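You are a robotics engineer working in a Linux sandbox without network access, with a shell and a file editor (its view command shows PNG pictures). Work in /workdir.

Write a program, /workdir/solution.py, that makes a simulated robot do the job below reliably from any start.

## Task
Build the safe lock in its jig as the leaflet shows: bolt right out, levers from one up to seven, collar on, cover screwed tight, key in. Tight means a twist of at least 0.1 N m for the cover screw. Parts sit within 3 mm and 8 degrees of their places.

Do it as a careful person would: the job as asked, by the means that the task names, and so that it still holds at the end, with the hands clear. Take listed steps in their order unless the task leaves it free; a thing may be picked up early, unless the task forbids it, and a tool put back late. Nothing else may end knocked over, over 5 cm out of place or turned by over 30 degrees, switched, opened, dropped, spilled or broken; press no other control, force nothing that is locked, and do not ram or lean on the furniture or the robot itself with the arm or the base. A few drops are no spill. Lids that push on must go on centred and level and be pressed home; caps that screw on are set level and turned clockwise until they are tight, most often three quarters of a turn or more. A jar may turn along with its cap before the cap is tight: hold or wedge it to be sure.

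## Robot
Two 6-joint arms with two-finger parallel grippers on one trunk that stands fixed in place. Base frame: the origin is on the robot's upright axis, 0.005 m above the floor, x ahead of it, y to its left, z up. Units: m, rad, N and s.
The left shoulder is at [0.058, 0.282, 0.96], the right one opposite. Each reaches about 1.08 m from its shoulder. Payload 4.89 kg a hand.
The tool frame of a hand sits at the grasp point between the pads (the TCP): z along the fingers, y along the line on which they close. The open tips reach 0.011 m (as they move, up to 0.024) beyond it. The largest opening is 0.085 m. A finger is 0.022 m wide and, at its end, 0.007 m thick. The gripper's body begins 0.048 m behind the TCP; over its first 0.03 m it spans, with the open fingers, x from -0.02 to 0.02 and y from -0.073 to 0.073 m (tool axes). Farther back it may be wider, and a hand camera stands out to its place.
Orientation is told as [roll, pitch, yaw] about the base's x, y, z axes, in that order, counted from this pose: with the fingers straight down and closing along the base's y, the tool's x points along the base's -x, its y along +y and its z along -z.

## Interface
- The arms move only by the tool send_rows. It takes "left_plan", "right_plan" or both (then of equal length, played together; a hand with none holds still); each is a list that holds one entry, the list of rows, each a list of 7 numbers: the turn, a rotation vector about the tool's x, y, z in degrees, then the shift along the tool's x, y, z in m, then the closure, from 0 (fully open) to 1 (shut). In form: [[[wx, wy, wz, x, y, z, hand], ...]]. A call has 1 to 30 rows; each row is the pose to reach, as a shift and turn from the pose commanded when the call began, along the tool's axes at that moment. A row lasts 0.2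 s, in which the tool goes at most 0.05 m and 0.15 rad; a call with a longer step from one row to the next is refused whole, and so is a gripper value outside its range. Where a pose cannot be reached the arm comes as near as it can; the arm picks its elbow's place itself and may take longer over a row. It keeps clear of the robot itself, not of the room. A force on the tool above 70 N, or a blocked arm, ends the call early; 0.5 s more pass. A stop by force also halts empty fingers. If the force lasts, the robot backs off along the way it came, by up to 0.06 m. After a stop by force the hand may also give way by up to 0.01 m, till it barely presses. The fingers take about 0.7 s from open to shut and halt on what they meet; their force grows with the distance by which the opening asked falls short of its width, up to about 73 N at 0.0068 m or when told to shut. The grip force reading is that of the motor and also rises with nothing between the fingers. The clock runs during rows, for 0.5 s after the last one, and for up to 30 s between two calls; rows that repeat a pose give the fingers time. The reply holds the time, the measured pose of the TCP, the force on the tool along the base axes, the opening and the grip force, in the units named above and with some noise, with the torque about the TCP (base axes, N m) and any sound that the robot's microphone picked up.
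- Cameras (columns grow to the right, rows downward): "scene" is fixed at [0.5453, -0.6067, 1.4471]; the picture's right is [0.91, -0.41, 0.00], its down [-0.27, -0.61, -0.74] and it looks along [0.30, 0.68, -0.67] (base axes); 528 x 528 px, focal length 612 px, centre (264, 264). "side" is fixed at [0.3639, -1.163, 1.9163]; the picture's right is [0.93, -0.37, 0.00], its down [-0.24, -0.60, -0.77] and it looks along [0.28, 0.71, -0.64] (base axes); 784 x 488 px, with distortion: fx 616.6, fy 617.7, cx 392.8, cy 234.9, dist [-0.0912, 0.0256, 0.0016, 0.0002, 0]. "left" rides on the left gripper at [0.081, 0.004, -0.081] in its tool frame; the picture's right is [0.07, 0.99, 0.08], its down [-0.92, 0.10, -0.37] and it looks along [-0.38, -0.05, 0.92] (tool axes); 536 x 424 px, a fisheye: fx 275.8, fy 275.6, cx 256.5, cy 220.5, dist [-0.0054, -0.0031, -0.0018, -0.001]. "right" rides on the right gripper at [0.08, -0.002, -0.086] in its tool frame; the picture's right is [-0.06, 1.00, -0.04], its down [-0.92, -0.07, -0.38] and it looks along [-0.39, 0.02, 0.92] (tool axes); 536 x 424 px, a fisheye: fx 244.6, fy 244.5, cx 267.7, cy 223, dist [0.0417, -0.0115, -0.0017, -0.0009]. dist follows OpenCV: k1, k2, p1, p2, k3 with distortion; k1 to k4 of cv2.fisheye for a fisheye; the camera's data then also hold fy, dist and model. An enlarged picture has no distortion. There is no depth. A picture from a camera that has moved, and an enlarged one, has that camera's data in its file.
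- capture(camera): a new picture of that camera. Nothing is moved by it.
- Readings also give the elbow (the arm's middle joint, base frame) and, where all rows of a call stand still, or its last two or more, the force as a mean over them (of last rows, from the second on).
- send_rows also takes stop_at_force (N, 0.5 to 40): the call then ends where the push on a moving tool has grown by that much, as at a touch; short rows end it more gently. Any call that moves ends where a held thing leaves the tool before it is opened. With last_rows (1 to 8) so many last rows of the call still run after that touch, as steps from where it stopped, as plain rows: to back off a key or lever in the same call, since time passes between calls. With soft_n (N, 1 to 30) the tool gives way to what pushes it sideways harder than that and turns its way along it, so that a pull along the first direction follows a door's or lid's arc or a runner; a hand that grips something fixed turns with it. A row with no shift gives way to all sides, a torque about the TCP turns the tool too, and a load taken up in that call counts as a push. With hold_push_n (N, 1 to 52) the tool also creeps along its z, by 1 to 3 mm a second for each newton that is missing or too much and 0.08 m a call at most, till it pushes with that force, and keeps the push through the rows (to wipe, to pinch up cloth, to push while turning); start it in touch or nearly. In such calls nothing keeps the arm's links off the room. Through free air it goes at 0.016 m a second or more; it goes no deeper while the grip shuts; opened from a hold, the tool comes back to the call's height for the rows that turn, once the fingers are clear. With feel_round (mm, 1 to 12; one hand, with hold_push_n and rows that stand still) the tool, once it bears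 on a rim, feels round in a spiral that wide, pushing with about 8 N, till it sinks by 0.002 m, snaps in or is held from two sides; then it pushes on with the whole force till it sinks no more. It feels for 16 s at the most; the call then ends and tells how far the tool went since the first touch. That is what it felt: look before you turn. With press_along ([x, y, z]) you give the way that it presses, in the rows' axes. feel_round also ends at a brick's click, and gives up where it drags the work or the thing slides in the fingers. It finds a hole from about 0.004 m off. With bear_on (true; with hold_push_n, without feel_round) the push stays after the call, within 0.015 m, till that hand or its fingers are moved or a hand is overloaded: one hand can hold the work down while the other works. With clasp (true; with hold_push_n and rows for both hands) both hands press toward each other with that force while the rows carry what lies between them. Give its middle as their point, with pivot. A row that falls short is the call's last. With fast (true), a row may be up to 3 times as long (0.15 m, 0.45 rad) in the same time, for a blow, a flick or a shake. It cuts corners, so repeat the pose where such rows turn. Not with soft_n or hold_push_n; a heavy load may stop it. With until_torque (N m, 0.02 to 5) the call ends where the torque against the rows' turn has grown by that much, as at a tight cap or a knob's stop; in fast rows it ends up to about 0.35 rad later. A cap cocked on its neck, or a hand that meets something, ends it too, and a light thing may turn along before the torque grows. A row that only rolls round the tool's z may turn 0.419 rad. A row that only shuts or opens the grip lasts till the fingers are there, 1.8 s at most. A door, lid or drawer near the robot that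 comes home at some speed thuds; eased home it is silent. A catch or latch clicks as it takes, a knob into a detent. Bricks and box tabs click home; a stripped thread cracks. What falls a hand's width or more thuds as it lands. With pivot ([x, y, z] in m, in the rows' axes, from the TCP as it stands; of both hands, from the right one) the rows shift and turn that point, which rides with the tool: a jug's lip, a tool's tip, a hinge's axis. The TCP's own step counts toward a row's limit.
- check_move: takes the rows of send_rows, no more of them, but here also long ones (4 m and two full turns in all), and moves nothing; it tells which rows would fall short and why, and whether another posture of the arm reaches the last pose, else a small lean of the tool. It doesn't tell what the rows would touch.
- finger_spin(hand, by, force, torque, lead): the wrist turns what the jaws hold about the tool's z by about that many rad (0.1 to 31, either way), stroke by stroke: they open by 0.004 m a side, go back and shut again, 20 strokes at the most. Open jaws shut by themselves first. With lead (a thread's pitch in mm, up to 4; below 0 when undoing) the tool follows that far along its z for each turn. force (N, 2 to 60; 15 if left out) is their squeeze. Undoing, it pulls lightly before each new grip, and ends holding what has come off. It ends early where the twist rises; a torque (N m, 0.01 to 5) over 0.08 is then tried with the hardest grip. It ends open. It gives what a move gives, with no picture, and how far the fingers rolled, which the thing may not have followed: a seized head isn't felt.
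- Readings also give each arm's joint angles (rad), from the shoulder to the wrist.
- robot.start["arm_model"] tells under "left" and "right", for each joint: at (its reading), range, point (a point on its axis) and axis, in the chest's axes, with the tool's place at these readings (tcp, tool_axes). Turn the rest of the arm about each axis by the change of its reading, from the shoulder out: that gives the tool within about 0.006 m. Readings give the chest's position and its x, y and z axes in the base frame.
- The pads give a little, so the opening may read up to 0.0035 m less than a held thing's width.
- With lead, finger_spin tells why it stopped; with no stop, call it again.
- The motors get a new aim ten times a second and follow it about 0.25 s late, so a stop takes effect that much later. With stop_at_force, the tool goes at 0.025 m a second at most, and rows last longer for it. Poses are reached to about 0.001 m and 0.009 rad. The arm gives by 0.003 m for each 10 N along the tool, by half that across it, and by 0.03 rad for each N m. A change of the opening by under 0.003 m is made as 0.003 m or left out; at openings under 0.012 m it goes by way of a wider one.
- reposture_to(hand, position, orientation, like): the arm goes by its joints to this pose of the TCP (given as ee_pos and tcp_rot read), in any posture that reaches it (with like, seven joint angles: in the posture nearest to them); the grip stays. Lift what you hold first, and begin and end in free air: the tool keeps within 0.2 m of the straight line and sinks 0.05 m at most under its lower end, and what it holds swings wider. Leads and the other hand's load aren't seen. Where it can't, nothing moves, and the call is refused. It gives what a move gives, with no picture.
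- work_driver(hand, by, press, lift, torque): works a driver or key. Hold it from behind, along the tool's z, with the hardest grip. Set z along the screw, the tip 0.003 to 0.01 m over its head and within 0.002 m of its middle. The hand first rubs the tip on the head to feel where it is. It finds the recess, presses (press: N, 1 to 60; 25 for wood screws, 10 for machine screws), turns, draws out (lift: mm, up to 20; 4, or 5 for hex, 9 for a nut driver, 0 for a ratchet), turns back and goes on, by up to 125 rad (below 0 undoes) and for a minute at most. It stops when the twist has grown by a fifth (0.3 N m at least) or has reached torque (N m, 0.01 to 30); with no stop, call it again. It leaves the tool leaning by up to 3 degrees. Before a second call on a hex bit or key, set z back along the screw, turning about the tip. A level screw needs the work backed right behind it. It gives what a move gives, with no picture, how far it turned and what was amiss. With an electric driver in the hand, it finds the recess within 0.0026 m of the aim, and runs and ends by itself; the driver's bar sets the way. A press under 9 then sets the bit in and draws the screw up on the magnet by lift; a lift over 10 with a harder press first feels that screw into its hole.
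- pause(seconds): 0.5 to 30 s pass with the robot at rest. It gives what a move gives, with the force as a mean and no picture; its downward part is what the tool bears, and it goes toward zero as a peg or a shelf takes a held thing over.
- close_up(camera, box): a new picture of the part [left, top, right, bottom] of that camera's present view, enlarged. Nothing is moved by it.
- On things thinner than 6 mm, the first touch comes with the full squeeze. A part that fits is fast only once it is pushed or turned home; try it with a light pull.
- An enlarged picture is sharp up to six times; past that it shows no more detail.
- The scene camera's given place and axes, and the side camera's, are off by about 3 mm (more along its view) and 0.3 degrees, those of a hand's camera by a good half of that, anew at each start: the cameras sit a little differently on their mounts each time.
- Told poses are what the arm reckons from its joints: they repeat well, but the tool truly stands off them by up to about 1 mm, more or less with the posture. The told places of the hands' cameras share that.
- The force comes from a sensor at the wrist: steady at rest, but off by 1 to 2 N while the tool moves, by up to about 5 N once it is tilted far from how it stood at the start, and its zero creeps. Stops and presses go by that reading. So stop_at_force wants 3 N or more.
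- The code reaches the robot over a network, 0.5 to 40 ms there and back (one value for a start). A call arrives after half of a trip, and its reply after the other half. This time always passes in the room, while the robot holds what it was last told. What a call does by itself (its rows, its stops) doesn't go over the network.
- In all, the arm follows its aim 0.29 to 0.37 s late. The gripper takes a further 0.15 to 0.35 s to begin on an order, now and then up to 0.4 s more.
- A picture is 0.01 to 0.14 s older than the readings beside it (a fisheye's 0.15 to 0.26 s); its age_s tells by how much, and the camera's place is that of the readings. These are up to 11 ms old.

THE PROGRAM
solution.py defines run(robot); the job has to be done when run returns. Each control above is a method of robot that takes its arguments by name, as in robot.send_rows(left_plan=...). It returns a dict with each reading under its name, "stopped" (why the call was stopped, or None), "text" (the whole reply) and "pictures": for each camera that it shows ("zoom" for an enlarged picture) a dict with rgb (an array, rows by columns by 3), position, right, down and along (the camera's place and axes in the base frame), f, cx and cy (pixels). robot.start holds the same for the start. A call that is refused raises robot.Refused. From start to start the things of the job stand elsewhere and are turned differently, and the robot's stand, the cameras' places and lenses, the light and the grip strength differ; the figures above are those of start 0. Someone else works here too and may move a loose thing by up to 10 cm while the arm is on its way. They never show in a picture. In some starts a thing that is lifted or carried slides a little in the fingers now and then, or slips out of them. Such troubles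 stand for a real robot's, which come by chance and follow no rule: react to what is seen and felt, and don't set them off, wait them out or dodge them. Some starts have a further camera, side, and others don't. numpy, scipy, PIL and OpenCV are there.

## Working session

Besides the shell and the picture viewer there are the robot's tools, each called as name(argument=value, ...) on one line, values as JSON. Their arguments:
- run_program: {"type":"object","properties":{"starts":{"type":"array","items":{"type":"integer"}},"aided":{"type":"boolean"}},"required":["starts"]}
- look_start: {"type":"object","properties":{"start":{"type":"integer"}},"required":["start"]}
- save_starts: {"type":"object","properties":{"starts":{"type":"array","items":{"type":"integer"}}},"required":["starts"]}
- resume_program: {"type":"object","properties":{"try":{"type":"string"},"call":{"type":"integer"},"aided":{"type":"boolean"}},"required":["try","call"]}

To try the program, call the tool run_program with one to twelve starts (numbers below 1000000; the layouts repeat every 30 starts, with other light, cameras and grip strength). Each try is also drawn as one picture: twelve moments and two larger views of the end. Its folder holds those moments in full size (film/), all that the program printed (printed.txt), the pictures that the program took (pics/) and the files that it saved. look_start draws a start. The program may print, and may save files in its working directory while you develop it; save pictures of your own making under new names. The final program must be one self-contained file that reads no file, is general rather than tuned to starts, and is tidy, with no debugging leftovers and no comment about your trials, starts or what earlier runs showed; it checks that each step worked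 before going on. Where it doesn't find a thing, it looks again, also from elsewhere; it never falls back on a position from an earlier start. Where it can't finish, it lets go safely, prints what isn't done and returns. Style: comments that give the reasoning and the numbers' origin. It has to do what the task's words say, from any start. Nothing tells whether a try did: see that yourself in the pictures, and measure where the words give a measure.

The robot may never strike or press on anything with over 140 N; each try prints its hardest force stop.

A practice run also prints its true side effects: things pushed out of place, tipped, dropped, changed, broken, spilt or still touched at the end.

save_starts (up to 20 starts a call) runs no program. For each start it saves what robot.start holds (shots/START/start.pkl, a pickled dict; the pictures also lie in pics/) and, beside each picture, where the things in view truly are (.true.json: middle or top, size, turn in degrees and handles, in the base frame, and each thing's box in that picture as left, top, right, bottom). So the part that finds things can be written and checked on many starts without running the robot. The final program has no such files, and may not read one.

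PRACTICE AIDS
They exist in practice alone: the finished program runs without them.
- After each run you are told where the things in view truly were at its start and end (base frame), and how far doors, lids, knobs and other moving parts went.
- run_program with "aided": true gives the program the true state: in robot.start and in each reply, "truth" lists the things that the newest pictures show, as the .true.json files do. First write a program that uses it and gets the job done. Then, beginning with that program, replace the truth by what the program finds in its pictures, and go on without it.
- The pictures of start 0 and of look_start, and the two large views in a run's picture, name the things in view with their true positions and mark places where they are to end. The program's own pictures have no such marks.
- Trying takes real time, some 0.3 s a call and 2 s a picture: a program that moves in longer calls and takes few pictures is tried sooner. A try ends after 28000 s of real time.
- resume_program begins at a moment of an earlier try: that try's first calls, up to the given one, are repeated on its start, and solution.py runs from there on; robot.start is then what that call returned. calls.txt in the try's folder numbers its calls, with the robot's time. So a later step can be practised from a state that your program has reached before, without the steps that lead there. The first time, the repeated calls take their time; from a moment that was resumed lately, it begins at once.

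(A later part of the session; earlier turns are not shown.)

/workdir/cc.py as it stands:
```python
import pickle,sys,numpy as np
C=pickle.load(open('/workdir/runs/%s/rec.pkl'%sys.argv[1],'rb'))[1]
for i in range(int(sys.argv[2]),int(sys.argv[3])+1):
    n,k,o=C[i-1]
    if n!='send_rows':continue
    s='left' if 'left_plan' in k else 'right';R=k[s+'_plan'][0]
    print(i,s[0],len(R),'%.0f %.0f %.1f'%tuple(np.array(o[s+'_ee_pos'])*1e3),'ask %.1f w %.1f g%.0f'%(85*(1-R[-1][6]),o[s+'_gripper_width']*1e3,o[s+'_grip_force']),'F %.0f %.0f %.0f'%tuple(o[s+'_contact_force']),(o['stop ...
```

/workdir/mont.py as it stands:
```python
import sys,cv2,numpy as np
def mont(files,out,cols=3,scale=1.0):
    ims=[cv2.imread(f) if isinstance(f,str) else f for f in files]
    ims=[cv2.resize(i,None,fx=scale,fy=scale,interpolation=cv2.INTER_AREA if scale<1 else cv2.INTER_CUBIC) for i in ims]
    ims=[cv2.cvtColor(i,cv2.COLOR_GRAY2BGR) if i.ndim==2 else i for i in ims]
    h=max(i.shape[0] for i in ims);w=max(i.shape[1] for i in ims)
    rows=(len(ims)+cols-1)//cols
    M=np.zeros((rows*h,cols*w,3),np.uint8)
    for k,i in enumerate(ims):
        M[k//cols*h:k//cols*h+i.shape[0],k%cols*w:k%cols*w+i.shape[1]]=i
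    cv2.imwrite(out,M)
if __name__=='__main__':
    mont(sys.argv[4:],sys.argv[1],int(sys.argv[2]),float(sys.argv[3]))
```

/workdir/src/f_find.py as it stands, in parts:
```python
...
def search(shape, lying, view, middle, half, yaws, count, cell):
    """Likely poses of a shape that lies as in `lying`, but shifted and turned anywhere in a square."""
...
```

run_program(starts=[60,62,64,65,66,67,70,71,72,73], aided=true)

```text
start 60: the program ran to its end; ended at 586 s after 293 calls; force stops 0; side effects: none; picture: runs/034_start60/film.png
truly, at the start (base frame, m): red marked lever middle [0.839, 0.174, 0.755], turned -79.0 degrees; white marked lever middle [0.797, 0.279, 0.755], turned 90.0 degrees; green marked lever middle [0.792, 0.175, 0.755], turned -96.0 degrees; yellow marked lever middle [0.849, 0.266, 0.755], turned -88.0 degrees; blue marked lever middle [0.727, 0.183, 0.755], turned 84.0 degrees; orange marked lever middle [0.905, 0.256, 0.755], turned -82.0 degrees; black marked lever middle [0.74, 0.256, 0.755], turned -88.0 degrees; lever collar middle [0.897, 0.17, 0.755], turned -93.0 degrees; lock bolt middle [0.623, -0.166, 0.747], turned -91.0 degrees; lock cover middle [0.761, -0.227, 0.743], turned -150.0 degrees; safe key middle [0.902, -0.196, 0.786], turned -93.0 degrees; cover screw middle [0.896, -0.24, 0.764], turned -93.0 degrees; cover screw middle [0.894, -0.285, 0.764], turned -93.0 degrees; stubby screwdriver middle [0.83, -0.376, 0.752], turned -51.0 degrees
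truly, at the end (base frame, m): red marked lever middle [0.84, -0.012, 0.755], turned -93.0 degrees; white marked lever middle [0.839, -0.011, 0.758], turned -93.0 degrees; green marked lever middle [0.841, -0.012, 0.76], turned -93.0 degrees; yellow marked lever middle [0.84, -0.011, 0.763], turned -93.0 degrees; blue marked lever middle [0.841, -0.011, 0.765], turned -93.0 degrees; orange marked lever middle [0.84, -0.011, 0.767], turned -92.0 degrees; black marked lever middle [0.841, -0.013, 0.77], turned -93.0 degrees; lever collar middle [0.864, 0.02, 0.758], turned 5.0 degrees; lock bolt middle [0.84, -0.037, 0.763], turned -93.0 degrees; lock cover middle [0.761, -0.227, 0.743], turned -150.0 degrees; safe key middle [0.902, -0.196, 0.786], turned -93.0 degrees; cover screw middle [0.896, -0.24, 0.764], turned -93.0 degrees; cover screw middle [0.894, -0.285, 0.764], turned -93.0 degrees; stubby screwdriver middle [0.83, -0.376, 0.752], turned -51.0 degrees
Stopped: the collar is out of reach.
Not done: collar is not in place; cover is not in place; screw 1 is not in place; screw 2 is not in place; key is not in place; screw 1 is not tight; screw 2 is not tight.

start 62: the program ran to its end; ended at 537 s after 280 calls; force stops 0; side effects: none; picture: runs/034_start62/film.png
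truly, at the start (base frame, m): red marked lever middle [0.774, 0.35, 0.751], turned -98.0 degrees; white marked lever middle [0.819, 0.433, 0.751], turned -85.0 degrees; green marked lever middle [0.765, 0.424, 0.751], turned -91.0 degrees; yellow marked lever middle [0.715, 0.416, 0.751], turned -80.0 degrees; blue marked lever middle [0.878, 0.438, 0.751], turned -86.0 degrees; orange marked lever middle [0.823, 0.334, 0.751], turned -82.0 degrees; black marked lever middle [0.718, 0.324, 0.751], turned -85.0 degrees; lever collar middle [0.886, 0.338, 0.752], turned -85.0 degrees; lock bolt middle [0.725, -0.045, 0.744], turned -68.0 degrees; lock cover middle [0.847, -0.086, 0.739], turned 96.0 degrees; safe key middle [0.941, -0.026, 0.782], turned -85.0 degrees; cover screw middle [0.941, -0.069, 0.76], turned -85.0 degrees; cover screw middle [0.944, -0.112, 0.76], turned -85.0 degrees
truly, at the end (base frame, m): red marked lever middle [0.854, 0.15, 0.752], turned -85.0 degrees; white marked lever middle [0.852, 0.15, 0.754], turned -85.0 degrees; green marked lever middle [0.855, 0.15, 0.756], turned -84.0 degrees; yellow marked lever middle [0.853, 0.149, 0.759], turned -84.0 degrees; blue marked lever middle [0.855, 0.149, 0.761], turned -85.0 degrees; orange marked lever middle [0.853, 0.149, 0.763], turned -85.0 degrees; black marked lever middle [0.854, 0.149, 0.766], turned -85.0 degrees; lever collar middle [0.856, 0.191, 0.755], turned 176.0 degrees; lock bolt middle [0.858, 0.124, 0.759], turned -85.0 degrees; lock cover middle [0.847, -0.086, 0.739], turned 96.0 degrees; safe key middle [0.941, -0.026, 0.782], turned -85.0 degrees; cover screw middle [0.941, -0.069, 0.76], turned -85.0 degrees; cover screw middle [0.944, -0.112, 0.76], turned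 -85.0 degrees; stubby screwdriver middle [0.831, -0.254, 0.748], turned -9.0 degrees
Stopped: the collar is out of reach.
Not done: collar is not in place; cover is not in place; screw 1 is not in place; screw 2 is not in place; key is not in place; screw 1 is not tight; screw 2 is not tight.

start 64: the program ran to its end; ended at 3425 s after 1095 calls; force stops 0; side effects: none; picture: runs/034_start64/film.png
truly, at the start (base frame, m): red marked lever middle [0.911, 0.206, 0.767], turned -94.0 degrees; white marked lever middle [0.792, 0.204, 0.767], turned -104.0 degrees; green marked lever middle [0.738, 0.125, 0.767], turned 88.0 degrees; yellow marked lever middle [0.794, 0.13, 0.767], turned 80.0 degrees; blue marked lever middle [0.747, 0.201, 0.767], turned 89.0 degrees; orange marked lever middle [0.852, 0.214, 0.767], turned -94.0 degrees; black marked lever middle [0.845, 0.127, 0.767], turned 95.0 degrees; lever collar middle [0.904, 0.11, 0.768], turned -94.0 degrees; lock bolt middle [0.615, -0.221, 0.759], turned 88.0 degrees; lock cover middle [0.751, -0.273, 0.755], turned 53.0 degrees; safe key middle [0.903, -0.258, 0.797], turned -94.0 degrees; cover screw middle [0.895, -0.301, 0.775], turned -94.0 degrees; cover screw middle [0.892, -0.344, 0.775], turned -94.0 degrees; stubby screwdriver middle [0.903, -0.424, 0.763], turned -10.0 degrees
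truly, at the end (base frame, m): red marked lever middle [0.843, -0.072, 0.767], turned -94.0 degrees; white marked lever middle [0.841, -0.072, 0.769], turned -94.0 degrees; green marked lever middle [0.844, -0.072, 0.772], turned -94.0 degrees; yellow marked lever middle [0.842, -0.072, 0.774], turned -94.0 degrees; blue marked lever middle [0.843, -0.072, 0.776], turned -94.0 degrees; orange marked lever middle [0.842, -0.072, 0.779], turned -94.0 degrees; black marked lever middle [0.843, -0.072, 0.781], turned -94.0 degrees; lever collar middle [0.846, -0.047, 0.784], turned 141.0 degrees; lock bolt middle [0.842, -0.098, 0.775], turned -94.0 degrees; lock cover middle [0.835, -0.081, 0.795], turned -94.0 degrees; safe key middle [0.75, -0.097, 0.766], turned -95.0 degrees; cover screw middle [0.81, -0.031, 0.786], turned 98.0 degrees; cover screw middle [0.862, -0.131, 0.786], turned 171.0 degrees; leaflet middle [1.113, -0.04, 0.884], turned -81.0 degrees; stubby screwdriver middle [0.903, -0.425, 0.763], turned -23.0 degrees
RuntimeError('practice budget')

start 65: the program ran to its end; ended at 1112 s after 551 calls; force stops 0; side effects: none; picture: runs/034_start65/film.png
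truly, at the start (base frame, m): red marked lever middle [0.869, 0.086, 0.754], turned -74.0 degrees; white marked lever middle [0.924, 0.174, 0.754], turned -100.0 degrees; green marked lever middle [0.917, 0.095, 0.754], turned -86.0 degrees; yellow marked lever middle [0.817, 0.196, 0.754], turned -95.0 degrees; blue marked lever middle [0.817, 0.113, 0.754], turned -102.0 degrees; orange marked lever middle [0.872, 0.191, 0.754], turned -95.0 degrees; black marked lever middle [0.978, 0.161, 0.754], turned -107.0 degrees; lever collar middle [0.977, 0.08, 0.754], turned -95.0 degrees; lock bolt middle [0.718, -0.306, 0.746], turned -133.0 degrees; lock cover middle [0.865, -0.319, 0.742], turned 74.0 degrees; safe key middle [0.967, -0.288, 0.783], turned -95.0 degrees; cover screw middle [0.959, -0.33, 0.762], turned -95.0 degrees; cover screw middle [0.955, -0.372, 0.762], turned -95.0 degrees; stubby screwdriver middle [0.913, -0.512, 0.75], turned -79.0 degrees
truly, at the end (base frame, m): red marked lever middle [0.911, -0.1, 0.754], turned -97.0 degrees; white marked lever middle [0.91, -0.099, 0.756], turned -95.0 degrees; green marked lever middle [0.913, -0.1, 0.758], turned -95.0 degrees; yellow marked lever middle [0.912, -0.099, 0.761], turned -94.0 degrees; blue marked lever middle [0.912, -0.099, 0.763], turned -94.0 degrees; orange marked lever middle [0.911, -0.1, 0.765], turned -95.0 degrees; black marked lever middle [0.912, -0.1, 0.768], turned -95.0 degrees; lever collar middle [0.967, 0.146, 0.744], turned 173.0 degrees; lock bolt middle [0.91, -0.126, 0.761], turned -95.0 degrees; lock cover middle [0.865, -0.319, 0.742], turned 74.0 degrees; safe key middle [0.967, -0.288, 0.783], turned -95.0 degrees; cover screw middle [0.959, -0.33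, 0.762], turned -95.0 degrees; cover screw middle [0.955, -0.372, 0.762], turned -95.0 degrees; stubby screwdriver middle [0.913, -0.512, 0.75], turned -79.0 degrees
Stopped: the collar would not go in its place.
Not done: collar is not in place; cover is not in place; screw 1 is not in place; screw 2 is not in place; key is not in place; screw 1 is not tight; screw 2 is not tight.

start 66: the program ran to its end; ended at 2077 s after 1167 calls; force stops 0; side effects: none; picture: runs/034_start66/film.png
truly, at the start (base frame, m): red marked lever middle [0.804, 0.176, 0.763], turned -81.0 degrees; white marked lever middle [0.857, 0.273, 0.763], turned -85.0 degrees; green marked lever middle [0.857, 0.198, 0.763], turned -77.0 degrees; yellow marked lever middle [0.746, 0.266, 0.763], turned -94.0 degrees; blue marked lever middle [0.757, 0.192, 0.763], turned -100.0 degrees; orange marked lever middle [0.81, 0.268, 0.763], turned -81.0 degrees; black marked lever middle [0.916, 0.259, 0.763], turned -93.0 degrees; lever collar middle [0.92, 0.176, 0.764], turned -91.0 degrees; lock bolt middle [0.71, -0.218, 0.756], turned 66.0 degrees; lock cover middle [0.833, -0.246, 0.751], turned -65.0 degrees; safe key middle [0.941, -0.189, 0.795], turned -91.0 degrees; cover screw middle [0.937, -0.234, 0.773], turned -91.0 degrees; cover screw middle [0.936, -0.279, 0.773], turned -91.0 degrees; stubby screwdriver middle [0.8, -0.433, 0.76], turned 70.0 degrees
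truly, at the end (base frame, m): red marked lever middle [0.871, -0.008, 0.764], turned -90.0 degrees; white marked lever middle [0.869, -0.008, 0.766], turned -91.0 degrees; green marked lever middle [0.872, -0.009, 0.769], turned -91.0 degrees; yellow marked lever middle [0.87, -0.009, 0.771], turned -91.0 degrees; blue marked lever middle [0.872, -0.009, 0.774], turned -90.0 degrees; orange marked lever middle [0.87, -0.008, 0.776], turned -91.0 degrees; black marked lever middle [0.871, -0.009, 0.779], turned -90.0 degrees; lever collar middle [0.872, 0.017, 0.782], turned 102.0 degrees; lock bolt middle [0.872, -0.035, 0.772], turned -90.0 degrees; lock cover middle [0.864, -0.018, 0.793], turned -91.0 degrees; safe key middle [0.9, -0.172, 0.747], turned 156.0 degrees; cover screw middle [0.835, 0.032, 0.784], turned 47.0 degrees; cover screw middle [0.894, -0.068, 0.784], turned 34.0 degrees; stubby screwdriver middle [0.798, -0.433, 0.76], turned 70.0 degrees
Stopped: the key would not go in its place.
Not done: key is not in place.

start 67: the program ran to its end; ended at 1987 s after 1025 calls; force stops 0; side effects: none; picture: runs/034_start67/film.png
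truly, at the start (base frame, m): red marked lever middle [0.928, 0.28, 0.75], turned -92.0 degrees; white marked lever middle [0.873, 0.293, 0.75], turned -96.0 degrees; green marked lever middle [0.761, 0.229, 0.75], turned 76.0 degrees; yellow marked lever middle [0.762, 0.31, 0.75], turned -95.0 degrees; blue marked lever middle [0.817, 0.293, 0.75], turned -91.0 degrees; orange marked lever middle [0.804, 0.208, 0.75], turned -85.0 degrees; black marked lever middle [0.867, 0.215, 0.75], turned 82.0 degrees; lever collar middle [0.923, 0.196, 0.751], turned -95.0 degrees; lock bolt middle [0.687, -0.078, 0.743], turned -134.0 degrees; lock cover middle [0.834, -0.164, 0.738], turned -99.0 degrees; safe key middle [0.917, -0.171, 0.781], turned -95.0 degrees; cover screw middle [0.909, -0.215, 0.759], turned -95.0 degrees; cover screw middle [0.905, -0.259, 0.759], turned -95.0 degrees; stubby screwdriver middle [0.804, -0.355, 0.747], turned -25.0 degrees
truly, at the end (base frame, m): red marked lever middle [0.859, 0.016, 0.75], turned -95.0 degrees; white marked lever middle [0.858, 0.016, 0.753], turned -95.0 degrees; green marked lever middle [0.861, 0.016, 0.755], turned -95.0 degrees; yellow marked lever middle [0.858, 0.016, 0.758], turned -96.0 degrees; blue marked lever middle [0.86, 0.016, 0.76], turned -96.0 degrees; orange marked lever middle [0.858, 0.016, 0.763], turned -96.0 degrees; black marked lever middle [0.86, 0.016, 0.765], turned -95.0 degrees; lever collar middle [0.863, 0.041, 0.768], turned 1.0 degrees; lock bolt middle [0.859, -0.009, 0.758], turned -95.0 degrees; lock cover middle [0.852, 0.006, 0.779], turned -95.0 degrees; safe key middle [0.984, -0.225, 0.734], turned 81.0 degrees; cover screw middle [0.827, 0.057, 0.77], turned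 -130.0 degrees; cover screw middle [0.878, -0.046, 0.77], turned -29.0 degrees; stubby screwdriver middle [0.802, -0.359, 0.747], turned -28.0 degrees
Stopped: the key is out of reach.
Not done: key is not in place.

start 70: the program ran to its end; ended at 1447 s after 645 calls; force stops 0; side effects: none; picture: runs/034_start70/film.png
truly, at the start (base frame, m): red marked lever middle [0.808, 0.224, 0.764], turned -90.0 degrees; white marked lever middle [0.864, 0.217, 0.764], turned 89.0 degrees; green marked lever middle [0.762, 0.317, 0.764], turned -96.0 degrees; yellow marked lever middle [0.814, 0.299, 0.764], turned 78.0 degrees; blue marked lever middle [0.871, 0.294, 0.764], turned 74.0 degrees; orange marked lever middle [0.931, 0.295, 0.764], turned 90.0 degrees; black marked lever middle [0.752, 0.229, 0.764], turned -95.0 degrees; lever collar middle [0.92, 0.199, 0.764], turned -96.0 degrees; lock bolt middle [0.653, -0.219, 0.757], turned 103.0 degrees; lock cover middle [0.776, -0.2, 0.752], turned -101.0 degrees; safe key middle [0.904, -0.166, 0.796], turned -96.0 degrees; cover screw middle [0.896, -0.21, 0.773], turned -96.0 degrees; cover screw middle [0.891, -0.255, 0.773], turned -96.0 degrees
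truly, at the end (base frame, m): red marked lever middle [0.862, 0.011, 0.777], turned -107.0 degrees; white marked lever middle [0.862, 0.012, 0.779], turned -107.0 degrees; green marked lever middle [0.865, 0.01, 0.78], turned -106.0 degrees; yellow marked lever middle [0.865, 0.012, 0.784], turned -104.0 degrees; blue marked lever middle [0.866, 0.01, 0.786], turned -104.0 degrees; orange marked lever middle [0.866, 0.012, 0.789], turned -102.0 degrees; black marked lever middle [0.866, 0.0, 0.792], turned -101.0 degrees; lever collar middle [0.866, 0.07, 0.788], turned -51.0 degrees; lock bolt middle [0.858, -0.013, 0.787], turned -109.0 degrees; lock cover middle [0.776, -0.2, 0.752], turned -101.0 degrees; safe key middle [0.904, -0.166, 0.796], turned -96.0 degrees; cover screw middle [0.896, -0.21, 0.773], turned -96.0 degrees; cover screw middle [0.891, -0.255, 0.773], turned -96.0 degrees; stubby screwdriver middle [0.883, -0.371, 0.761], turned 28.0 degrees
Stopped: the collar would not go in its place.
Not done: bolt is not in place; lever 1 is not in place; lever 2 is not in place; lever 3 is not in place; lever 4 is not in place; lever 5 is not in place; lever 6 is not in place; lever 7 is not in place; collar is not in place; cover is not in place; screw 1 is not in place; screw 2 is not in place; key is not in place; screw 1 is not tight; screw 2 is not tight.

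start 71: the program ran to its end; ended at 1502 s after 668 calls; force stops 0; side effects: none; picture: runs/034_start71/film.png
truly, at the start (base frame, m): red marked lever middle [0.743, 0.246, 0.76], turned -95.0 degrees; white marked lever middle [0.791, 0.361, 0.76], turned -84.0 degrees; green marked lever middle [0.805, 0.276, 0.76], turned -72.0 degrees; yellow marked lever middle [0.687, 0.35, 0.76], turned -83.0 degrees; blue marked lever middle [0.849, 0.367, 0.76], turned -84.0 degrees; orange marked lever middle [0.736, 0.355, 0.76], turned -84.0 degrees; black marked lever middle [0.692, 0.25, 0.76], turned -84.0 degrees; lever collar middle [0.861, 0.267, 0.761], turned -84.0 degrees; lock bolt middle [0.671, -0.234, 0.752], turned -85.0 degrees; lock cover middle [0.789, -0.163, 0.748], turned -90.0 degrees; safe key middle [0.925, -0.096, 0.789], turned -84.0 degrees; cover screw middle [0.925, -0.138, 0.768], turned -84.0 degrees; cover screw middle [0.929, -0.18, 0.768], turned -84.0 degrees; stubby screwdriver middle [0.887, -0.3, 0.756], turned 68.0 degrees
truly, at the end (base frame, m): red marked lever middle [0.624, 0.058, 0.745], turned -80.0 degrees; white marked lever middle [0.623, 0.058, 0.747], turned -80.0 degrees; green marked lever middle [0.627, 0.058, 0.749], turned -78.0 degrees; yellow marked lever middle [0.623, 0.058, 0.752], turned -82.0 degrees; blue marked lever middle [0.625, 0.058, 0.754], turned -81.0 degrees; orange marked lever middle [0.623, 0.058, 0.756], turned -81.0 degrees; black marked lever middle [0.625, 0.057, 0.759], turned -80.0 degrees; lever collar middle [0.835, 0.119, 0.763], turned -176.0 degrees; lock bolt middle [0.63, 0.034, 0.752], turned -80.0 degrees; lock cover middle [0.789, -0.163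, 0.748], turned -90.0 degrees; safe key middle [0.925, -0.096, 0.789], turned -84.0 degrees; cover screw middle [0.925, -0.138, 0.768], turned -84.0 degrees; cover screw middle [0.929, -0.18, 0.768], turned -84.0 degrees
Stopped: the collar would not go in its place.
Not done: bolt is not in place; lever 1 is not in place; lever 2 is not in place; lever 3 is not in place; lever 4 is not in place; lever 5 is not in place; lever 6 is not in place; lever 7 is not in place; collar is not in place; cover is not in place; screw 1 is not in place; screw 2 is not in place; key is not in place; screw 1 is not tight; screw 2 is not tight.

start 72: the program ran to its end; ended at 1578 s after 759 calls; force stops 0; side effects: none; picture: runs/034_start72/film.png
truly, at the start (base frame, m): red marked lever middle [0.853, 0.28, 0.761], turned -96.0 degrees; white marked lever middle [0.849, 0.199, 0.761], turned -105.0 degrees; green marked lever middle [0.795, 0.283, 0.761], turned 93.0 degrees; yellow marked lever middle [0.9, 0.288, 0.761], turned 98.0 degrees; blue marked lever middle [0.737, 0.286, 0.761], turned 87.0 degrees; orange marked lever middle [0.737, 0.196, 0.761], turned 87.0 degrees; black marked lever middle [0.793, 0.185, 0.761], turned -96.0 degrees; lever collar middle [0.9, 0.181, 0.762], turned -92.0 degrees; lock bolt middle [0.641, -0.307, 0.753], turned 59.0 degrees; lock cover middle [0.776, -0.28, 0.749], turned -180.0 degrees; safe key middle [0.913, -0.186, 0.792], turned -92.0 degrees; cover screw middle [0.906, -0.23, 0.77], turned -92.0 degrees; cover screw middle [0.905, -0.274, 0.77], turned -92.0 degrees; stubby screwdriver middle [0.871, -0.424, 0.758], turned 63.0 degrees
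truly, at the end (base frame, m): red marked lever middle [0.845, -0.002, 0.761], turned -92.0 degrees; white marked lever middle [0.844, -0.003, 0.763], turned -92.0 degrees; green marked lever middle [0.846, -0.003, 0.766], turned -92.0 degrees; yellow marked lever middle [0.845, -0.003, 0.768], turned -92.0 degrees; blue marked lever middle [0.847, -0.003, 0.771], turned -92.0 degrees; orange marked lever middle [0.845, -0.003, 0.773], turned -92.0 degrees; black marked lever middle [0.846, -0.003, 0.776], turned -92.0 degrees; lever collar middle [0.848, 0.022, 0.779], turned 65.0 degrees; lock bolt middle [0.847, -0.029, 0.769], turned -92.0 degrees; lock cover middle [0.839, -0.013, 0.79], turned -93.0 degrees; safe key middle [0.817, -0.011, 0.802], turned -92.0 degrees; cover screw middle [0.811, 0.037, 0.78], turned 86.0 degrees; cover screw middle [0.867, -0.062, 0.78], turned -7.0 degrees; stubby screwdriver middle [0.874, -0.427, 0.753], turned 55.0 degrees
The lock is built.

start 73: the program ran to its end; ended at 1081 s after 509 calls; force stops 0; side effects: none; picture: runs/034_start73/film.png
truly, at the start (base frame, m): red marked lever middle [0.826, 0.12, 0.767], turned -91.0 degrees; white marked lever middle [0.89, 0.218, 0.767], turned -92.0 degrees; green marked lever middle [0.828, 0.209, 0.767], turned -96.0 degrees; yellow marked lever middle [0.776, 0.219, 0.767], turned -92.0 degrees; blue marked lever middle [0.886, 0.134, 0.767], turned 84.0 degrees; orange marked lever middle [0.938, 0.201, 0.767], turned 81.0 degrees; black marked lever middle [0.77, 0.143, 0.767], turned -93.0 degrees; lever collar middle [0.94, 0.118, 0.768], turned -91.0 degrees; lock bolt middle [0.733, -0.133, 0.76], turned -102.0 degrees;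 lock cover middle [0.838, -0.27, 0.755], turned -73.0 degrees; safe key middle [0.956, -0.248, 0.799], turned -91.0 degrees; cover screw middle [0.952, -0.292, 0.777], turned -91.0 degrees; cover screw middle [0.951, -0.337, 0.777], turned -91.0 degrees
truly, at the end (base frame, m): red marked lever middle [0.888, -0.066, 0.768], turned -92.0 degrees; white marked lever middle [0.887, -0.066, 0.77], turned -92.0 degrees; green marked lever middle [0.889, -0.066, 0.773], turned -92.0 degrees; yellow marked lever middle [0.889, -0.066, 0.775], turned -90.0 degrees; blue marked lever middle [0.89, -0.066, 0.778], turned -90.0 degrees; orange marked lever middle [0.887, -0.065, 0.78], turned -91.0 degrees; black marked lever middle [0.889, -0.066, 0.783], turned -91.0 degrees; lever collar middle [0.984, 0.025, 0.75], turned -167.0 degrees; lock bolt middle [0.89, -0.093, 0.776], turned -91.0 degrees; lock cover middle [0.838, -0.27, 0.755], turned -73.0 degrees; safe key middle [0.956, -0.248, 0.799], turned -91.0 degrees; cover screw middle [0.952, -0.292, 0.777], turned -91.0 degrees; cover screw middle [0.951, -0.337, 0.777], turned -91.0 degrees; stubby screwdriver middle [0.916, -0.386, 0.764], turned -6.0 degrees
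Stopped: the collar would not go in its place.
Not done: collar is not in place; cover is not in place; screw 1 is not in place; screw 2 is not in place; key is not in place; screw 1 is not tight; screw 2 is not tight.
```

```bash
cd /workdir && cat sv.py | head -40; python3 sv.py '034_*' | cut -c1-420
```

```text
import sys,re,glob
for f in sorted(glob.glob('/workdir/runs/%s/log.txt'%sys.argv[1])):
    print('##',f.split('/')[-2]);out=[];on=False
    for l in open(f):
        l=re.sub(' +',' ',l.rstrip());n=re.match(r'\[(\d+)',l);n=n[1] if n else ''
        if 'PRACTICE DROP' in l or 'left the tool' in l:out.append('\n %s %s:'%(n,'DROP '+' '.join(l.split('DROP ')[1].split()[:-2]) if 'DROP' in l else 'SLIP'));on=True
        elif 'NOTE blots' in l:out.append('b'+','.join(re.findall(r'\((\d+), ',l)))
        elif '] astray' in l:out.append('e'+re.search(r'sup 0?(\S+)',l)[1])
        elif 'NOTE astray' in l:
            m=re.search(r'err \[(.*)\].*tilt (\S+)',l);out.append('FOUND@%s(%dmm t%s)'%(n,sum(float(x)**2 for x in m[1].split())**.5,m[2]) if m else 'none' if 'False' in l else 'FOUND?')
        elif '] grip ' in l and on:out.append(('pinch' if 'pinch' in l else 'grip')+re.search(r' (r|l)\w+ cost (-?\d+)',l).expand(r'\1\2'))
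        elif 'fit#' in l and float(re.search(r'sup (\S+)',l)[1])<.5 and ' slid ' not in l and ' _t ' not in l:out.append(re.search(r'fit(#\d+) (\S+) sup 0?(\S+)',l).expand(r'\2\1=\3').replace('look_',''))
        elif 'SEATED' in l and on:out.append('OK');on=False
        elif 'NOTE' in l and 'slipped' not in l:
            if not on:out.append('\n '+n)
            out.append('-'.join(l.split('NOTE ')[1].split()[:2]));on=True
        elif '!!' in l and 'torque grew' not in l or 'REFUSED' in l:out.append('<%s %s>'%(n,l.split('] ',1)[1][:110]))
        elif 'END' in l:out.append('\n '+l[:22])
    print(' '.join(out).lstrip('\n'))
## 034_start60
 57 SLIP: b e.91 FOUND@78(0mm t0/0) gripr-0 OK 
 211 DROP collar: b56,50 e.31 e.37 e.43 none e.47 e.43 e.37 e.39 none e.63 FOUND@291(344mm t94/90) 
 [293 586s] END scale 1
## 034_start62
 196 DROP collar: b56,31 e.28 none e.22 e.33 e.53 e.48 none e.46 e.38 none e.56 FOUND@278(303mm t102/90) 
 [280 537s] END scale 0
## 034_start64
 200 DROP collar: b327 e.97 FOUND@220(0mm t1/180) gripl4 OK 
 558 DROP key: b607 e.45 e.39 none none e.42 e.38 e.41 none e.37 e.35 none e.40 none e.54 e.32 none e.22 e.49 none e.48 e.36 none e.36 e.37 none e.40 e.39 none e.42 e.44 e.26 none e.40 e.29 e.38 e.30 none e.40 e.34 e.41 none e.40 e.55 FOUND@828(213mm t92/98) pinchl7 closely#184=.20 b533 e.46 e.37 none e.30 e.46 e.36 none e.42 e.37 e.34 none e.41 e.50 e.35 none e.41 none e.42 e.34 none e.41 e.36 none e.47 e.38 none e.
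 [1095 3425s] END scale
## 034_start65
<60 !! send_rows ['heard: thud']> 
 61 DROP bolt: b2779,1751 e.85 FOUND@82(0mm t7/6) gripr-1 OK 
 204 set-down b1337 e.95 FOUND@229(1mm t1/0) gripr8 OK 
 259 DROP collar: b255 e.95 FOUND@280(1mm t0/0) gripl6 no-hold gripl6 no-hold gripl7 no-hold gripl8 
 312 SLIP: no-hold gripl9 closely#95=.25 b218 e.94 FOUND@338(0mm t0/0) gripl6 no-hold gripl5 drag-0.8 b228,34 e.96 FOUND@374(0mm t0/0) gripl6 no-hold gripl5 no-hold gripl5 no-hold gripl7 no-hold gripl4 no-hold gripl7 no-hold gripl7 drag-0.8 b235 e.96 FOUND@454(1mm t0/0) gripl4 no-hold gripl4 no-hold gripl4 no-hold gripl5 no-hold gripl6 no-hold gripl5 no-hold gripl5 drag-0.8 b e.94 FOUND@532(1mm t0/0) gripl5 no-hold g
 [551 1112s] END scale 
## 034_start66
 196 DROP collar: b404,356 e.74 FOUND@217(1mm t2/180) gripl4 OK closely#92=.08 b1751,253,78,73,57 e.93 FOUND@262(1mm t0/0) 
 272 DROP cover: b938,653,100 e.76 FOUND@292(2mm t5/5) gripr1 OK 
 357 DROP driver: b440,433,42,37 e.75 FOUND@378(3mm t83/0) pinchr22 gripr0 gripr0 
 908 DROP key: b1720,1684 e.56 FOUND@929(1mm t91/90) pinchr53 no-hold pinchr57 no-hold pinchr55 no-hold pinchr59 no-hold pinchr59 no-hold pinchr60 no-hold pinchr58 no-hold pinchr61 no-hold pinchr61 no-hold pinchr62 no-hold pinchr63 no-hold pinchr61 no-hold pinchr65 no-hold pinchr67 no-hold pinchr65 no-hold pinchr65 pinchr71 no-hold pinchr70 no-hold pinchr70 no-hold pinchr72 no-hold pinchr69 no-hold pinchr70 no-hold p
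 [1167 2077s] END scale
## 034_start67
 59 SLIP: b257,227 e.85 FOUND@79(1mm t0/0) gripr-0 OK at_load#44=.44 
 128 missed-seat OK 
 167 SLIP: b e.87 FOUND@187(0mm t0/0) gripl1 OK 
 244 DROP collar: b313,126 e.91 FOUND@264(0mm t1/0) gripl4 OK 
 295 DROP cover: b511,448,294,157,97,51 e.91 FOUND@316(0mm t5/5) gripr0 
 322 SLIP: b601,492,307,170,119,65 e.88 FOUND@343(0mm t5/6) gripr1 OK 
 370 DROP screw 1: b e.62 FOUND@391(0mm t78/78) pinchr7 handover-screw OK 
 952 DROP key: b404 e.37 e.43 e.51 e.47 none e.48 e.46 e.55 FOUND@1023(0mm t90/90) 
 [1025 1987s] END scale
## 034_start70
at_load#26=.49 
 68 missed-seat OK 
 197 DROP collar: b333 e.59 FOUND@217(2mm t1/0) gripl2 no-hold gripl2 closely#87=.46 b326 e.70 FOUND@247(1mm t1/0) gripl4 pile-out gripr-0 set-down 
 257 SLIP: closely#92=.35 b1917,337 e.48 e.48 none e.60 FOUND@296(69mm t100/0) gripr2 closely#94=.35 b1813,314 e.53 e.52 e.45 none e.58 FOUND@347(64mm t70/0) pinchr28 closely#96=.46 b1893,332 e.57 FOUND@370(65mm t71/0) pinchr28 drag-0.0 b2236 e.57 FOUND@395(67mm t72/0) pinchr28 no-hold pinchr27 no-hold pinchr28 drag-0.0 b2002,333 e.54 e.48 e.52 e.40 none e.58 FOUND@468(68mm t97/0) gripr2 closely#102=.36 b1813,318 e.4
 [645 1447s] END scale 
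## 034_start71
 57 SLIP: b e.89 FOUND@78(0mm t1/0) gripr0 
 88 DROP bolt: b1631 e.82 FOUND@108(1mm t90/90) pinchl9 handover-bolt OK 
 257 DROP collar: b50 e.53 e.32 none e.38 e.46 none e.85 FOUND@313(0mm t90/90) pinchl228 pile-out gripr0 set-down b75 e.84 FOUND@348(1mm t91/90) pinchl58 drag-18.0 b78 e.57 FOUND@372(0mm t86/90) gripl32 drag-22.1 b86,33 e.60 FOUND@397(0mm t90/90) pinchl59 drag-28.5 b83 e.75 FOUND@422(0mm t90/90) pinchl59 drag-30.2 b93,69 e.31 none e.71 FOUND@458(0mm t90/90) pinchl59 drag-29.8 b89 e.76 FOUND@483(0mm t90/90) pinchl59 d
 [668 1502s] END scale 
## 034_start72
<60 !! send_rows ['heard: thud']> 
 61 DROP bolt: b2598,2075 e.92 FOUND@82(0mm t1/0) gripr-1 OK 
 230 DROP cover: b3935,3277,34 e.91 FOUND@251(0mm t6/7) gripr0 OK <311 !! send_rows ['heard: thud']> 
 312 DROP driver: b1256,915,360,31,31 e.76 FOUND@332(4mm t82/135) pinchr31 gripr0 gripr0 <709 !! send_rows ['heard: thud']> 
 709 DROP key: b1683,37 e.59 FOUND@729(0mm t91/90) pinchl7 handover-key OK 
 [759 1578s] END scale 
## 034_start73
 159 set-down b1667,67 e.95 FOUND@184(0mm t1/0) gripl9 OK 
 228 DROP collar: b411,378 e.92 FOUND@248(0mm t1/0) gripl5 no-hold gripl4 no-hold gripl6 no-hold gripl6 no-hold gripr7 no-hold gripl9 no-hold gripl8 no-hold gripl10 drag-0.8 b392,383,32 e.89 FOUND@331(1mm t1/0) gripl5 no-hold gripl4 no-hold gripl6 no-hold gripl6 no-hold gripr7 no-hold gripr8 no-hold gripr8 drag-3.6 b409,256 e.90 FOUND@407(0mm t1/0) gripl4 no-hold gripl4 
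 422 SLIP: no-hold gripl6 closely#104=.35 b401,192 e.91 FOUND@446(0mm t0/0) gripl5 no-hold gripl4 no-hold gripl4 no-hold gripl6 
 479 SLIP: no-hold gripl6 drag-1.6 b454,196 e.91 FOUND@507(0mm t0/0) 
 [509 1081s] END scale 
```

```bash
cd /workdir && python3 - <<'EOF'
# real slips by part (first grips from the nominal places only)
import glob,re,collections
C=collections.Counter();N=collections.Counter()
for f in sorted(glob.glob('runs/*/log.txt')):
    cur=None;fresh=False;out=[]
    for l in open(f):
        if '=====' in l:cur=l.split('===== ')[1].strip();fresh=True;N[cur]+=1
        if 'PRACTICE DROP' in l or 'set down' in l:fresh=False
        if 'left the tool' in l and fresh:out.append(cur+'@'+l[1:].split(']')[0]);C[cur]+=1;fresh=False
    if out:print(f.split('/')[1],out,end='; ')
print();print({k:(C[k],N[k]) for k in N})
EOF
grep -n "" runs/034_start73/log.txt | awk -F'[][ ]' '$2>=228 && $2<=290' | cut -c1-190 | grep -v "leads" | head -40
```

```text
012_start11 ['screw 2@354 638s']; 181:[228 428s] NOTE PRACTICE DROP collar 4 8
182:[228 428s] NOTE slipped collar
183:[238 445s] NOTE blots [(411, array([-113.,   29.])), (378, array([-118.,   30.]))]
185:[248 468s] astray collar 2 14 sup 0.92 (913.6 39.9 748.2 y3.2 t0.7) credit 1.00 room 0.1
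186:[248 468s]   fit#86 _t sup 0.91 (913.6 39.9 748.2 y3.2 t0.7) moved 0.0mm 0.0deg
187:[248 468s] NOTE astray collar True 23.7s err [-0.4 -0.1  0.4] yaw 3/-171 tilt 1/0
188:[248 468s] grip collar left cost 5.3 {'point': array([0.  , 0.  , 1.24]), 'yaw': 1.571, 'width': 0.016, 'pitch': 0.279, 'probe': 0.003, 'opening': 0.023, 'cost': 3.838}
189:[251 483s]   fit#87 look_closely sup 0.94 (913.4 39.7 748.6 y3.5 t0.7) moved 0.4mm 0.3deg
190:[254 489s]     touch z 774.80 F 2.3
191:[255 491s] gripped collar width 12.0 of 15.9 0.9 [-0.11 -0.97  4.79]
192:[256 493s] NOTE no hold 1.2294114020856561
193:[257 494s] grip collar left cost 4.6 {'point': array([0.  , 0.  , 1.24]), 'yaw': 4.712, 'width': 0.016, 'pitch': -0.279, 'probe': 0.003, 'opening': 0.023, 'cost': 3.838}
194:[259 501s]   fit#88 look_closely sup 0.94 (913.8 38.6 748.8 y3.3 t0.4) moved 1.2mm 0.3deg
195:[262 507s]     touch z 774.80 F 2.0
196:[263 508s]     touch z 774.80 F 3.8
197:[264 514s] gripped collar width 12.0 of 15.9 0.6 [-0.62 -0.78  6.66]
198:[265 516s] NOTE no hold 1.1222809912591059
199:[266 517s] grip collar left cost 6.0 {'point': array([0.  , 0.  , 1.24]), 'yaw': 4.974, 'width': 0.016, 'pitch': -0.279, 'probe': 0.003, 'opening': 0.023, 'cost': 3.838}
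200:[268 520s]   fit#89 look_closely sup 0.95 (913.5 38.8 748.9 y2.9 t0.3) moved 0.4mm 0.5deg
201:[271 526s] gripped collar width 10.4 of 15.9 0.9 [ 0.13 -0.51  6.54]
202:[272 529s] NOTE no hold 1.5184259367949648
203:[273 530s] grip collar left cost 6.3 {'point': array([0.  , 0.  , 1.24]), 'yaw': 1.833, 'width': 0.016, 'pitch': 0.279, 'probe': 0.003, 'opening': 0.023, 'cost': 3.838}
204:[275 537s]   fit#90 look_closely sup 0.92 (914.2 37.7 749.1 y2.5 t0.3) moved 1.3mm 0.3deg
205:[278 547s] gripped collar width 10.0 of 15.9 0.5 [ 0.15 -0.7   6.47]
206:[279 549s] NOTE no hold 1.130896393419456
207:[280 550s] grip collar right cost 7.3 {'point': array([0.  , 0.  , 1.24]), 'yaw': 1.309, 'width': 0.016, 'pitch': -0.419, 'probe': 0.003, 'opening': 0.023, 'cost': 4.257}
208:[283 561s]   fit#91 look_closely sup 0.83 (914.3 35.4 748.8 y2.7 t0.3) moved 2.4mm 0.2deg
209:[286 567s]     touch z 774.30 F 2.1
210:[287 568s] gripped collar width 12.0 of 15.9 0.4 [-0.49  2.77  2.52]
211:[288 570s] NOTE no hold -0.952644976122019
212:[289 571s] grip collar left cost 9.0 {'point': array([0.  , 0.  , 1.24]), 'yaw': 4.712, 'width': 0.016, 'pitch': -0.279, 'probe': 0.003, 'opening': 0.023, 'cost': 3.838}Traceback (most recent call last):
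  File "<stdin>", line 7, in <module>
IndexError: list index out of range
```

```bash
cd /workdir && python3 - <<'EOF'
import glob,re,collections
C=collections.Counter();N=collections.Counter()
for f in sorted(glob.glob('runs/*/log.txt')):
    cur=None;fresh=False;out=[]
    for l in open(f):
        m=re.search(r'\] ===== (.*)',l)
        if m:cur=m[1].strip();fresh=True;N[cur]+=1
        if 'PRACTICE DROP' in l or 'set down' in l:fresh=False
        if ('left the tool' in l or 'NOTE slipped' in l) and fresh:out.append(cur+'@'+l[1:].split(']')[0]);C[cur]+=1;fresh=False
    if out:print(f.split('/')[1],out,end='; ')
print();print({k:(C[k],N[k]) for k in N})
EOF
python3 fits.py 034_start73 v/f.png 2 600 87 88 89 91 | tail -1; python3 cc.py 034_start73 250 266
```

```text
012_start11 ['screw 2@354 638s']; 012_start12 ['lever 2@83 156s']; 012_start2 ['lever 7@218 326s']; 012_start6 ['screw 2@344 670s']; 012_start7 ['lever 7@171 296s']; 013_start12 ['lever 2@8 156s']; 017_start1 ['lever 2@81 155s']; 018_start2 ['lever 2@83 154s']; 018_start7 ['bolt@50 101s']; 028_start0 ['lever 3@179 403s']; 028_start1 ['lever 1@71 136s', 'lever 4@129 228s']; 033_start1 ['lever 2@98 173s', 'lever 6@526 1058s']; 033_start44 ['lever 6@329 640s']; 034_start60 ['bolt@57 108s']; 034_start67 ['bolt@59 107s', 'lever 4@167 297s']; 034_start71 ['bolt@57 107s']; 
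{'bolt': (4, 57), 'lever 1': (1, 55), 'lever 2': (5, 53), 'lever 3': (1, 50), 'lever 4': (2, 47), 'lever 5': (0, 45), 'lever 6': (2, 43), 'lever 7': (2, 42), 'collar': (0, 33), 'cover': (0, 26), 'screw 1': (0, 26), 'screw 2': (2, 25), 'key': (0, 23), 'driver': (0, 11)}
250 l 19 913 46 797.1 ask 23.0 w 23.6 g0 F 0 -1 1 
252 l 2 913 46 785.6 ask 23.0 w 23.6 g0 F 0 -1 1 
253 l 12 913 46 774.8 ask 23.0 w 23.6 g0 F 0 -2 2 row 12 the force on the tool
254 l 3 913 46 774.8 ask 23.0 w 23.6 g0 F 1 -1 3 
255 l 3 913 46 775.9 ask 11.9 w 12.0 g1 F -0 -1 5 
256 l 3 913 46 776.1 ask 23.0 w 22.4 g0 F 0 -1 1 
257 l 2 913 46 785.6 ask 23.0 w 22.4 g0 F 1 -1 0 
258 l 29 912 46 797.7 ask 23.0 w 22.4 g0 F 0 -1 1 
260 l 2 913 45 785.7 ask 23.0 w 22.4 g0 F 0 -1 1 
261 l 12 913 45 774.9 ask 23.0 w 22.4 g0 F 1 -2 2 row 12 the force on the tool
262 l 3 913 45 774.8 ask 23.0 w 22.8 g0 F 1 -2 3 
263 l 3 913 45 774.8 ask 23.0 w 22.8 g1 F 1 -2 5 
264 l 3 913 45 776.0 ask 11.9 w 12.0 g1 F -1 -1 7 
265 l 3 913 45 776.2 ask 23.0 w 22.8 g0 F 1 -1 0 
266 l 1 913 44 782.5 ask 23.0 w 22.8 g0 F 0 -1 0 
```

View /workdir/v/f.png

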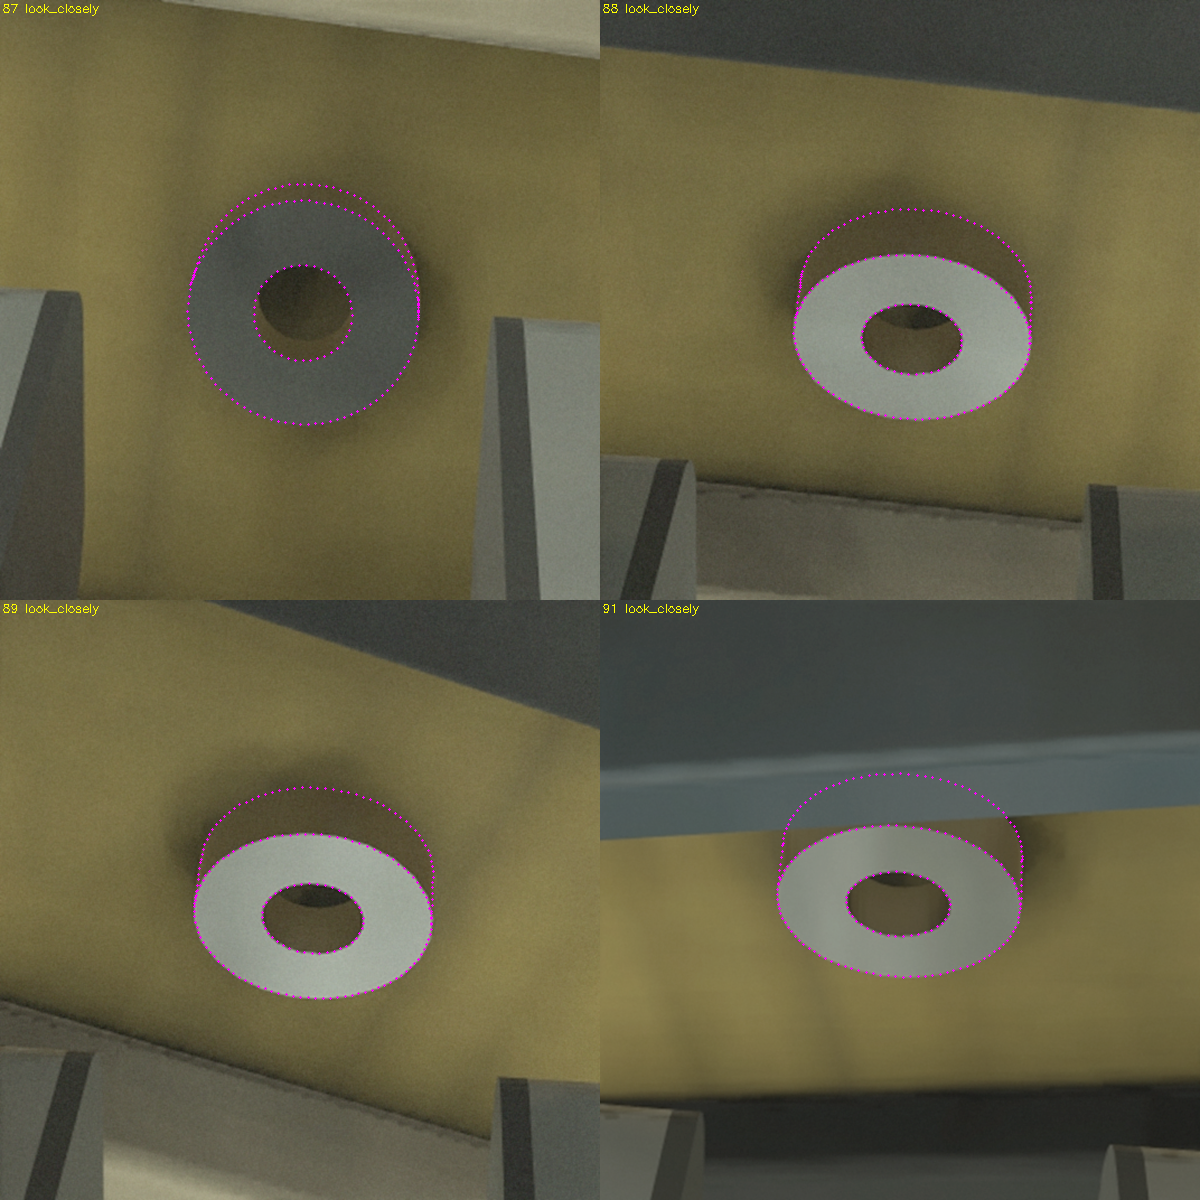

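```bash
cd /workdir && cat > lg.sh <<'EOF'
#!/bin/bash
# ./lg.sh RUN a b [width]: log lines between two calls
awk -F'[][ ]' -v a=$2 -v b=$3 '$2>=a && $2<=b' runs/$1/log.txt | sed 's/  */ /g' | cut -c1-${4:-170}
EOF
chmod +x lg.sh; ./lg.sh 034_start65 192 205; echo; ./lg.sh 034_start73 147 160; echo;  ./lg.sh 034_start67 113 134 | grep -v look_at_case
```

```text
[192 352s] aligned [0.26 0.23 0.26 0.19]
[193 355s] lowered to 5.6 of 5.8 [ 1. 0.2 -1.6]
[196 358s] fit#75 check_seat sup 0.89 (916.0 -75.9 764.0 y-95.4 t0.3) moved 1.1mm 0.3deg
[196 358s] SEATED? lever 6 [-0.21 0.81 0.66] [-0.17 0.24 -0.03]
[196 358s] ===== lever 7
[196 358s] grip lever 7 left cost 20.2 {'point': array([36.31, -1.08, -6.49]), 'yaw': 3.142, 'width': 0.026, 'pitch': -0.14, 'roll': 0.175, 'opening': 0.032, 'cost': 4.21
[199 368s] fit#76 look_closely sup 0.88 (986.6 183.9 752.8 y-107.5 t0.3) moved 0.7mm 0.6deg
[202 373s] gripped lever 7 width 26.9 of 26.5 46.4 [-0.26 -0.09 0.9 ]
[204 374s] fit#77 look_at_load sup 0.84 (987.3 184.0 778.8 y-109.0 t0.9) moved 0.5mm 1.5deg
[204 374s] fit#78 slid sup 0.80 (987.3 184.0 778.9 y-109.0 t0.9) moved 2.3mm 1.6deg
[204 374s] in hand lever 7 [ 0.03 -0.51 -0.17] [-0.05 -0.18 1.53] w 26.9
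[204 374s] NOTE set down lever 7

[147 263s] aligned [-0.2 -0.05 -0.2 -0.12]
[148 267s] lowered to 4.8 of 4.2 [ 0.6 -1.8 2.2]
[151 271s] fit#64 check_seat sup 0.82 (890.4 -40.6 777.1 y-90.2 t0.9) moved 0.7mm 1.6deg
[151 271s] SEATED? lever 5 [ 0.44 0.48 -0.27] [ 0.14 -1.18 1.11]
[151 271s] ===== lever 6
[151 271s] grip lever 6 left cost 15.0 {'point': array([31. , -2.58, -3. ]), 'yaw': 3.142, 'width': 0.031, 'opening': 0.037}
[154 283s] fit#65 look_closely sup 0.78 (931.3 175.4 767.1 y80.6 t0.8) moved 0.4mm 0.7deg
[157 287s] gripped lever 6 width 30.8 of 30.7 28.7 [0.38 0.16 0.46]
[159 289s] fit#66 look_at_load sup 0.80 (931.6 175.6 792.9 y79.8 t0.7) moved 0.4mm 0.6deg
[159 289s] fit#67 slid sup 0.89 (931.7 176.1 793.4 y79.8 t0.5) moved 2.9mm 0.9deg
[159 289s] in hand lever 6 [ 0.03 -0.14 -0.4 ] [ 0.03 -0.08 0.59] w 30.8
[159 289s] NOTE set down lever 6

[114 217s] fit#40 check_seat sup 0.77 (864.1 40.6 750.2 y-95.2 t0.3) moved 1.3mm 0.3deg
[114 217s] SEATED? lever 1 [0.02 0.35 1.28] [ 0.09 -0.25 -0.15]
[114 217s] ===== lever 2
[114 217s] grip lever 2 left cost 0.0 {'point': array([30.58, -3.11, -3. ]), 'yaw': 3.142, 'width': 0.031, 'opening': 0.037}
[116 220s] fit#41 look_closely sup 0.82 (880.0 318.0 748.5 y-96.6 t0.5) moved 0.6mm 0.1deg
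[119 225s] gripped lever 2 width 31.3 of 31.5 32.1 [0.67 0.24 0.72]
[121 226s] fit#42 look_at_load sup 0.76 (880.1 318.3 775.1 y-96.3 t0.5) moved 0.8mm 0.8deg
[121 226s] fit#43 slid sup 0.88 (879.9 317.6 775.9 y-96.3 t0.9) moved 3.4mm 0.7deg
[121 226s] in hand lever 2 [-0.24 0.52 -0.52] [ 0.04 -0.61 -0.47] w 31.3
[123 230s] fit#44 look_at_load sup 0.44 (864.1 40.3 781.4 y-95.1 t1.7) moved 0.7mm 1.5deg
[123 230s] fit#45 slid sup 0.87 (864.5 39.7 777.3 y-95.8 t7.6) moved 2.8mm 7.4deg
[123 230s] in hand lever 2 [ 0.72 -0.21 4.49] [0.23 7.64 0.54] w 31.3
[126 233s] aligned [-0.27 0.32 -0.27 0.34]
[128 236s] touch z 797.60 F 2.4
[128 236s] lowered to 25.4 of 3.8 [ 1.54 -1.96 1.32]
[128 236s] NOTE missed seat lever 2 25.380117432544534
[131 238s] fit#47 look_at_load sup 0.82 (864.3 40.1 782.7 y-95.1 t0.5) moved 0.4mm 0.6deg
[131 238s] fit#48 slid sup 0.85 (864.4 40.1 782.6 y-95.0 t0.4) moved 2.0mm 0.2deg
[131 238s] in hand lever 2 [ 0.36 -0.16 -0.05] [-0.11 0.61 0.17] w 31.3
[134 240s] aligned [-0.31 -0.09 -0.31 0.07]
```

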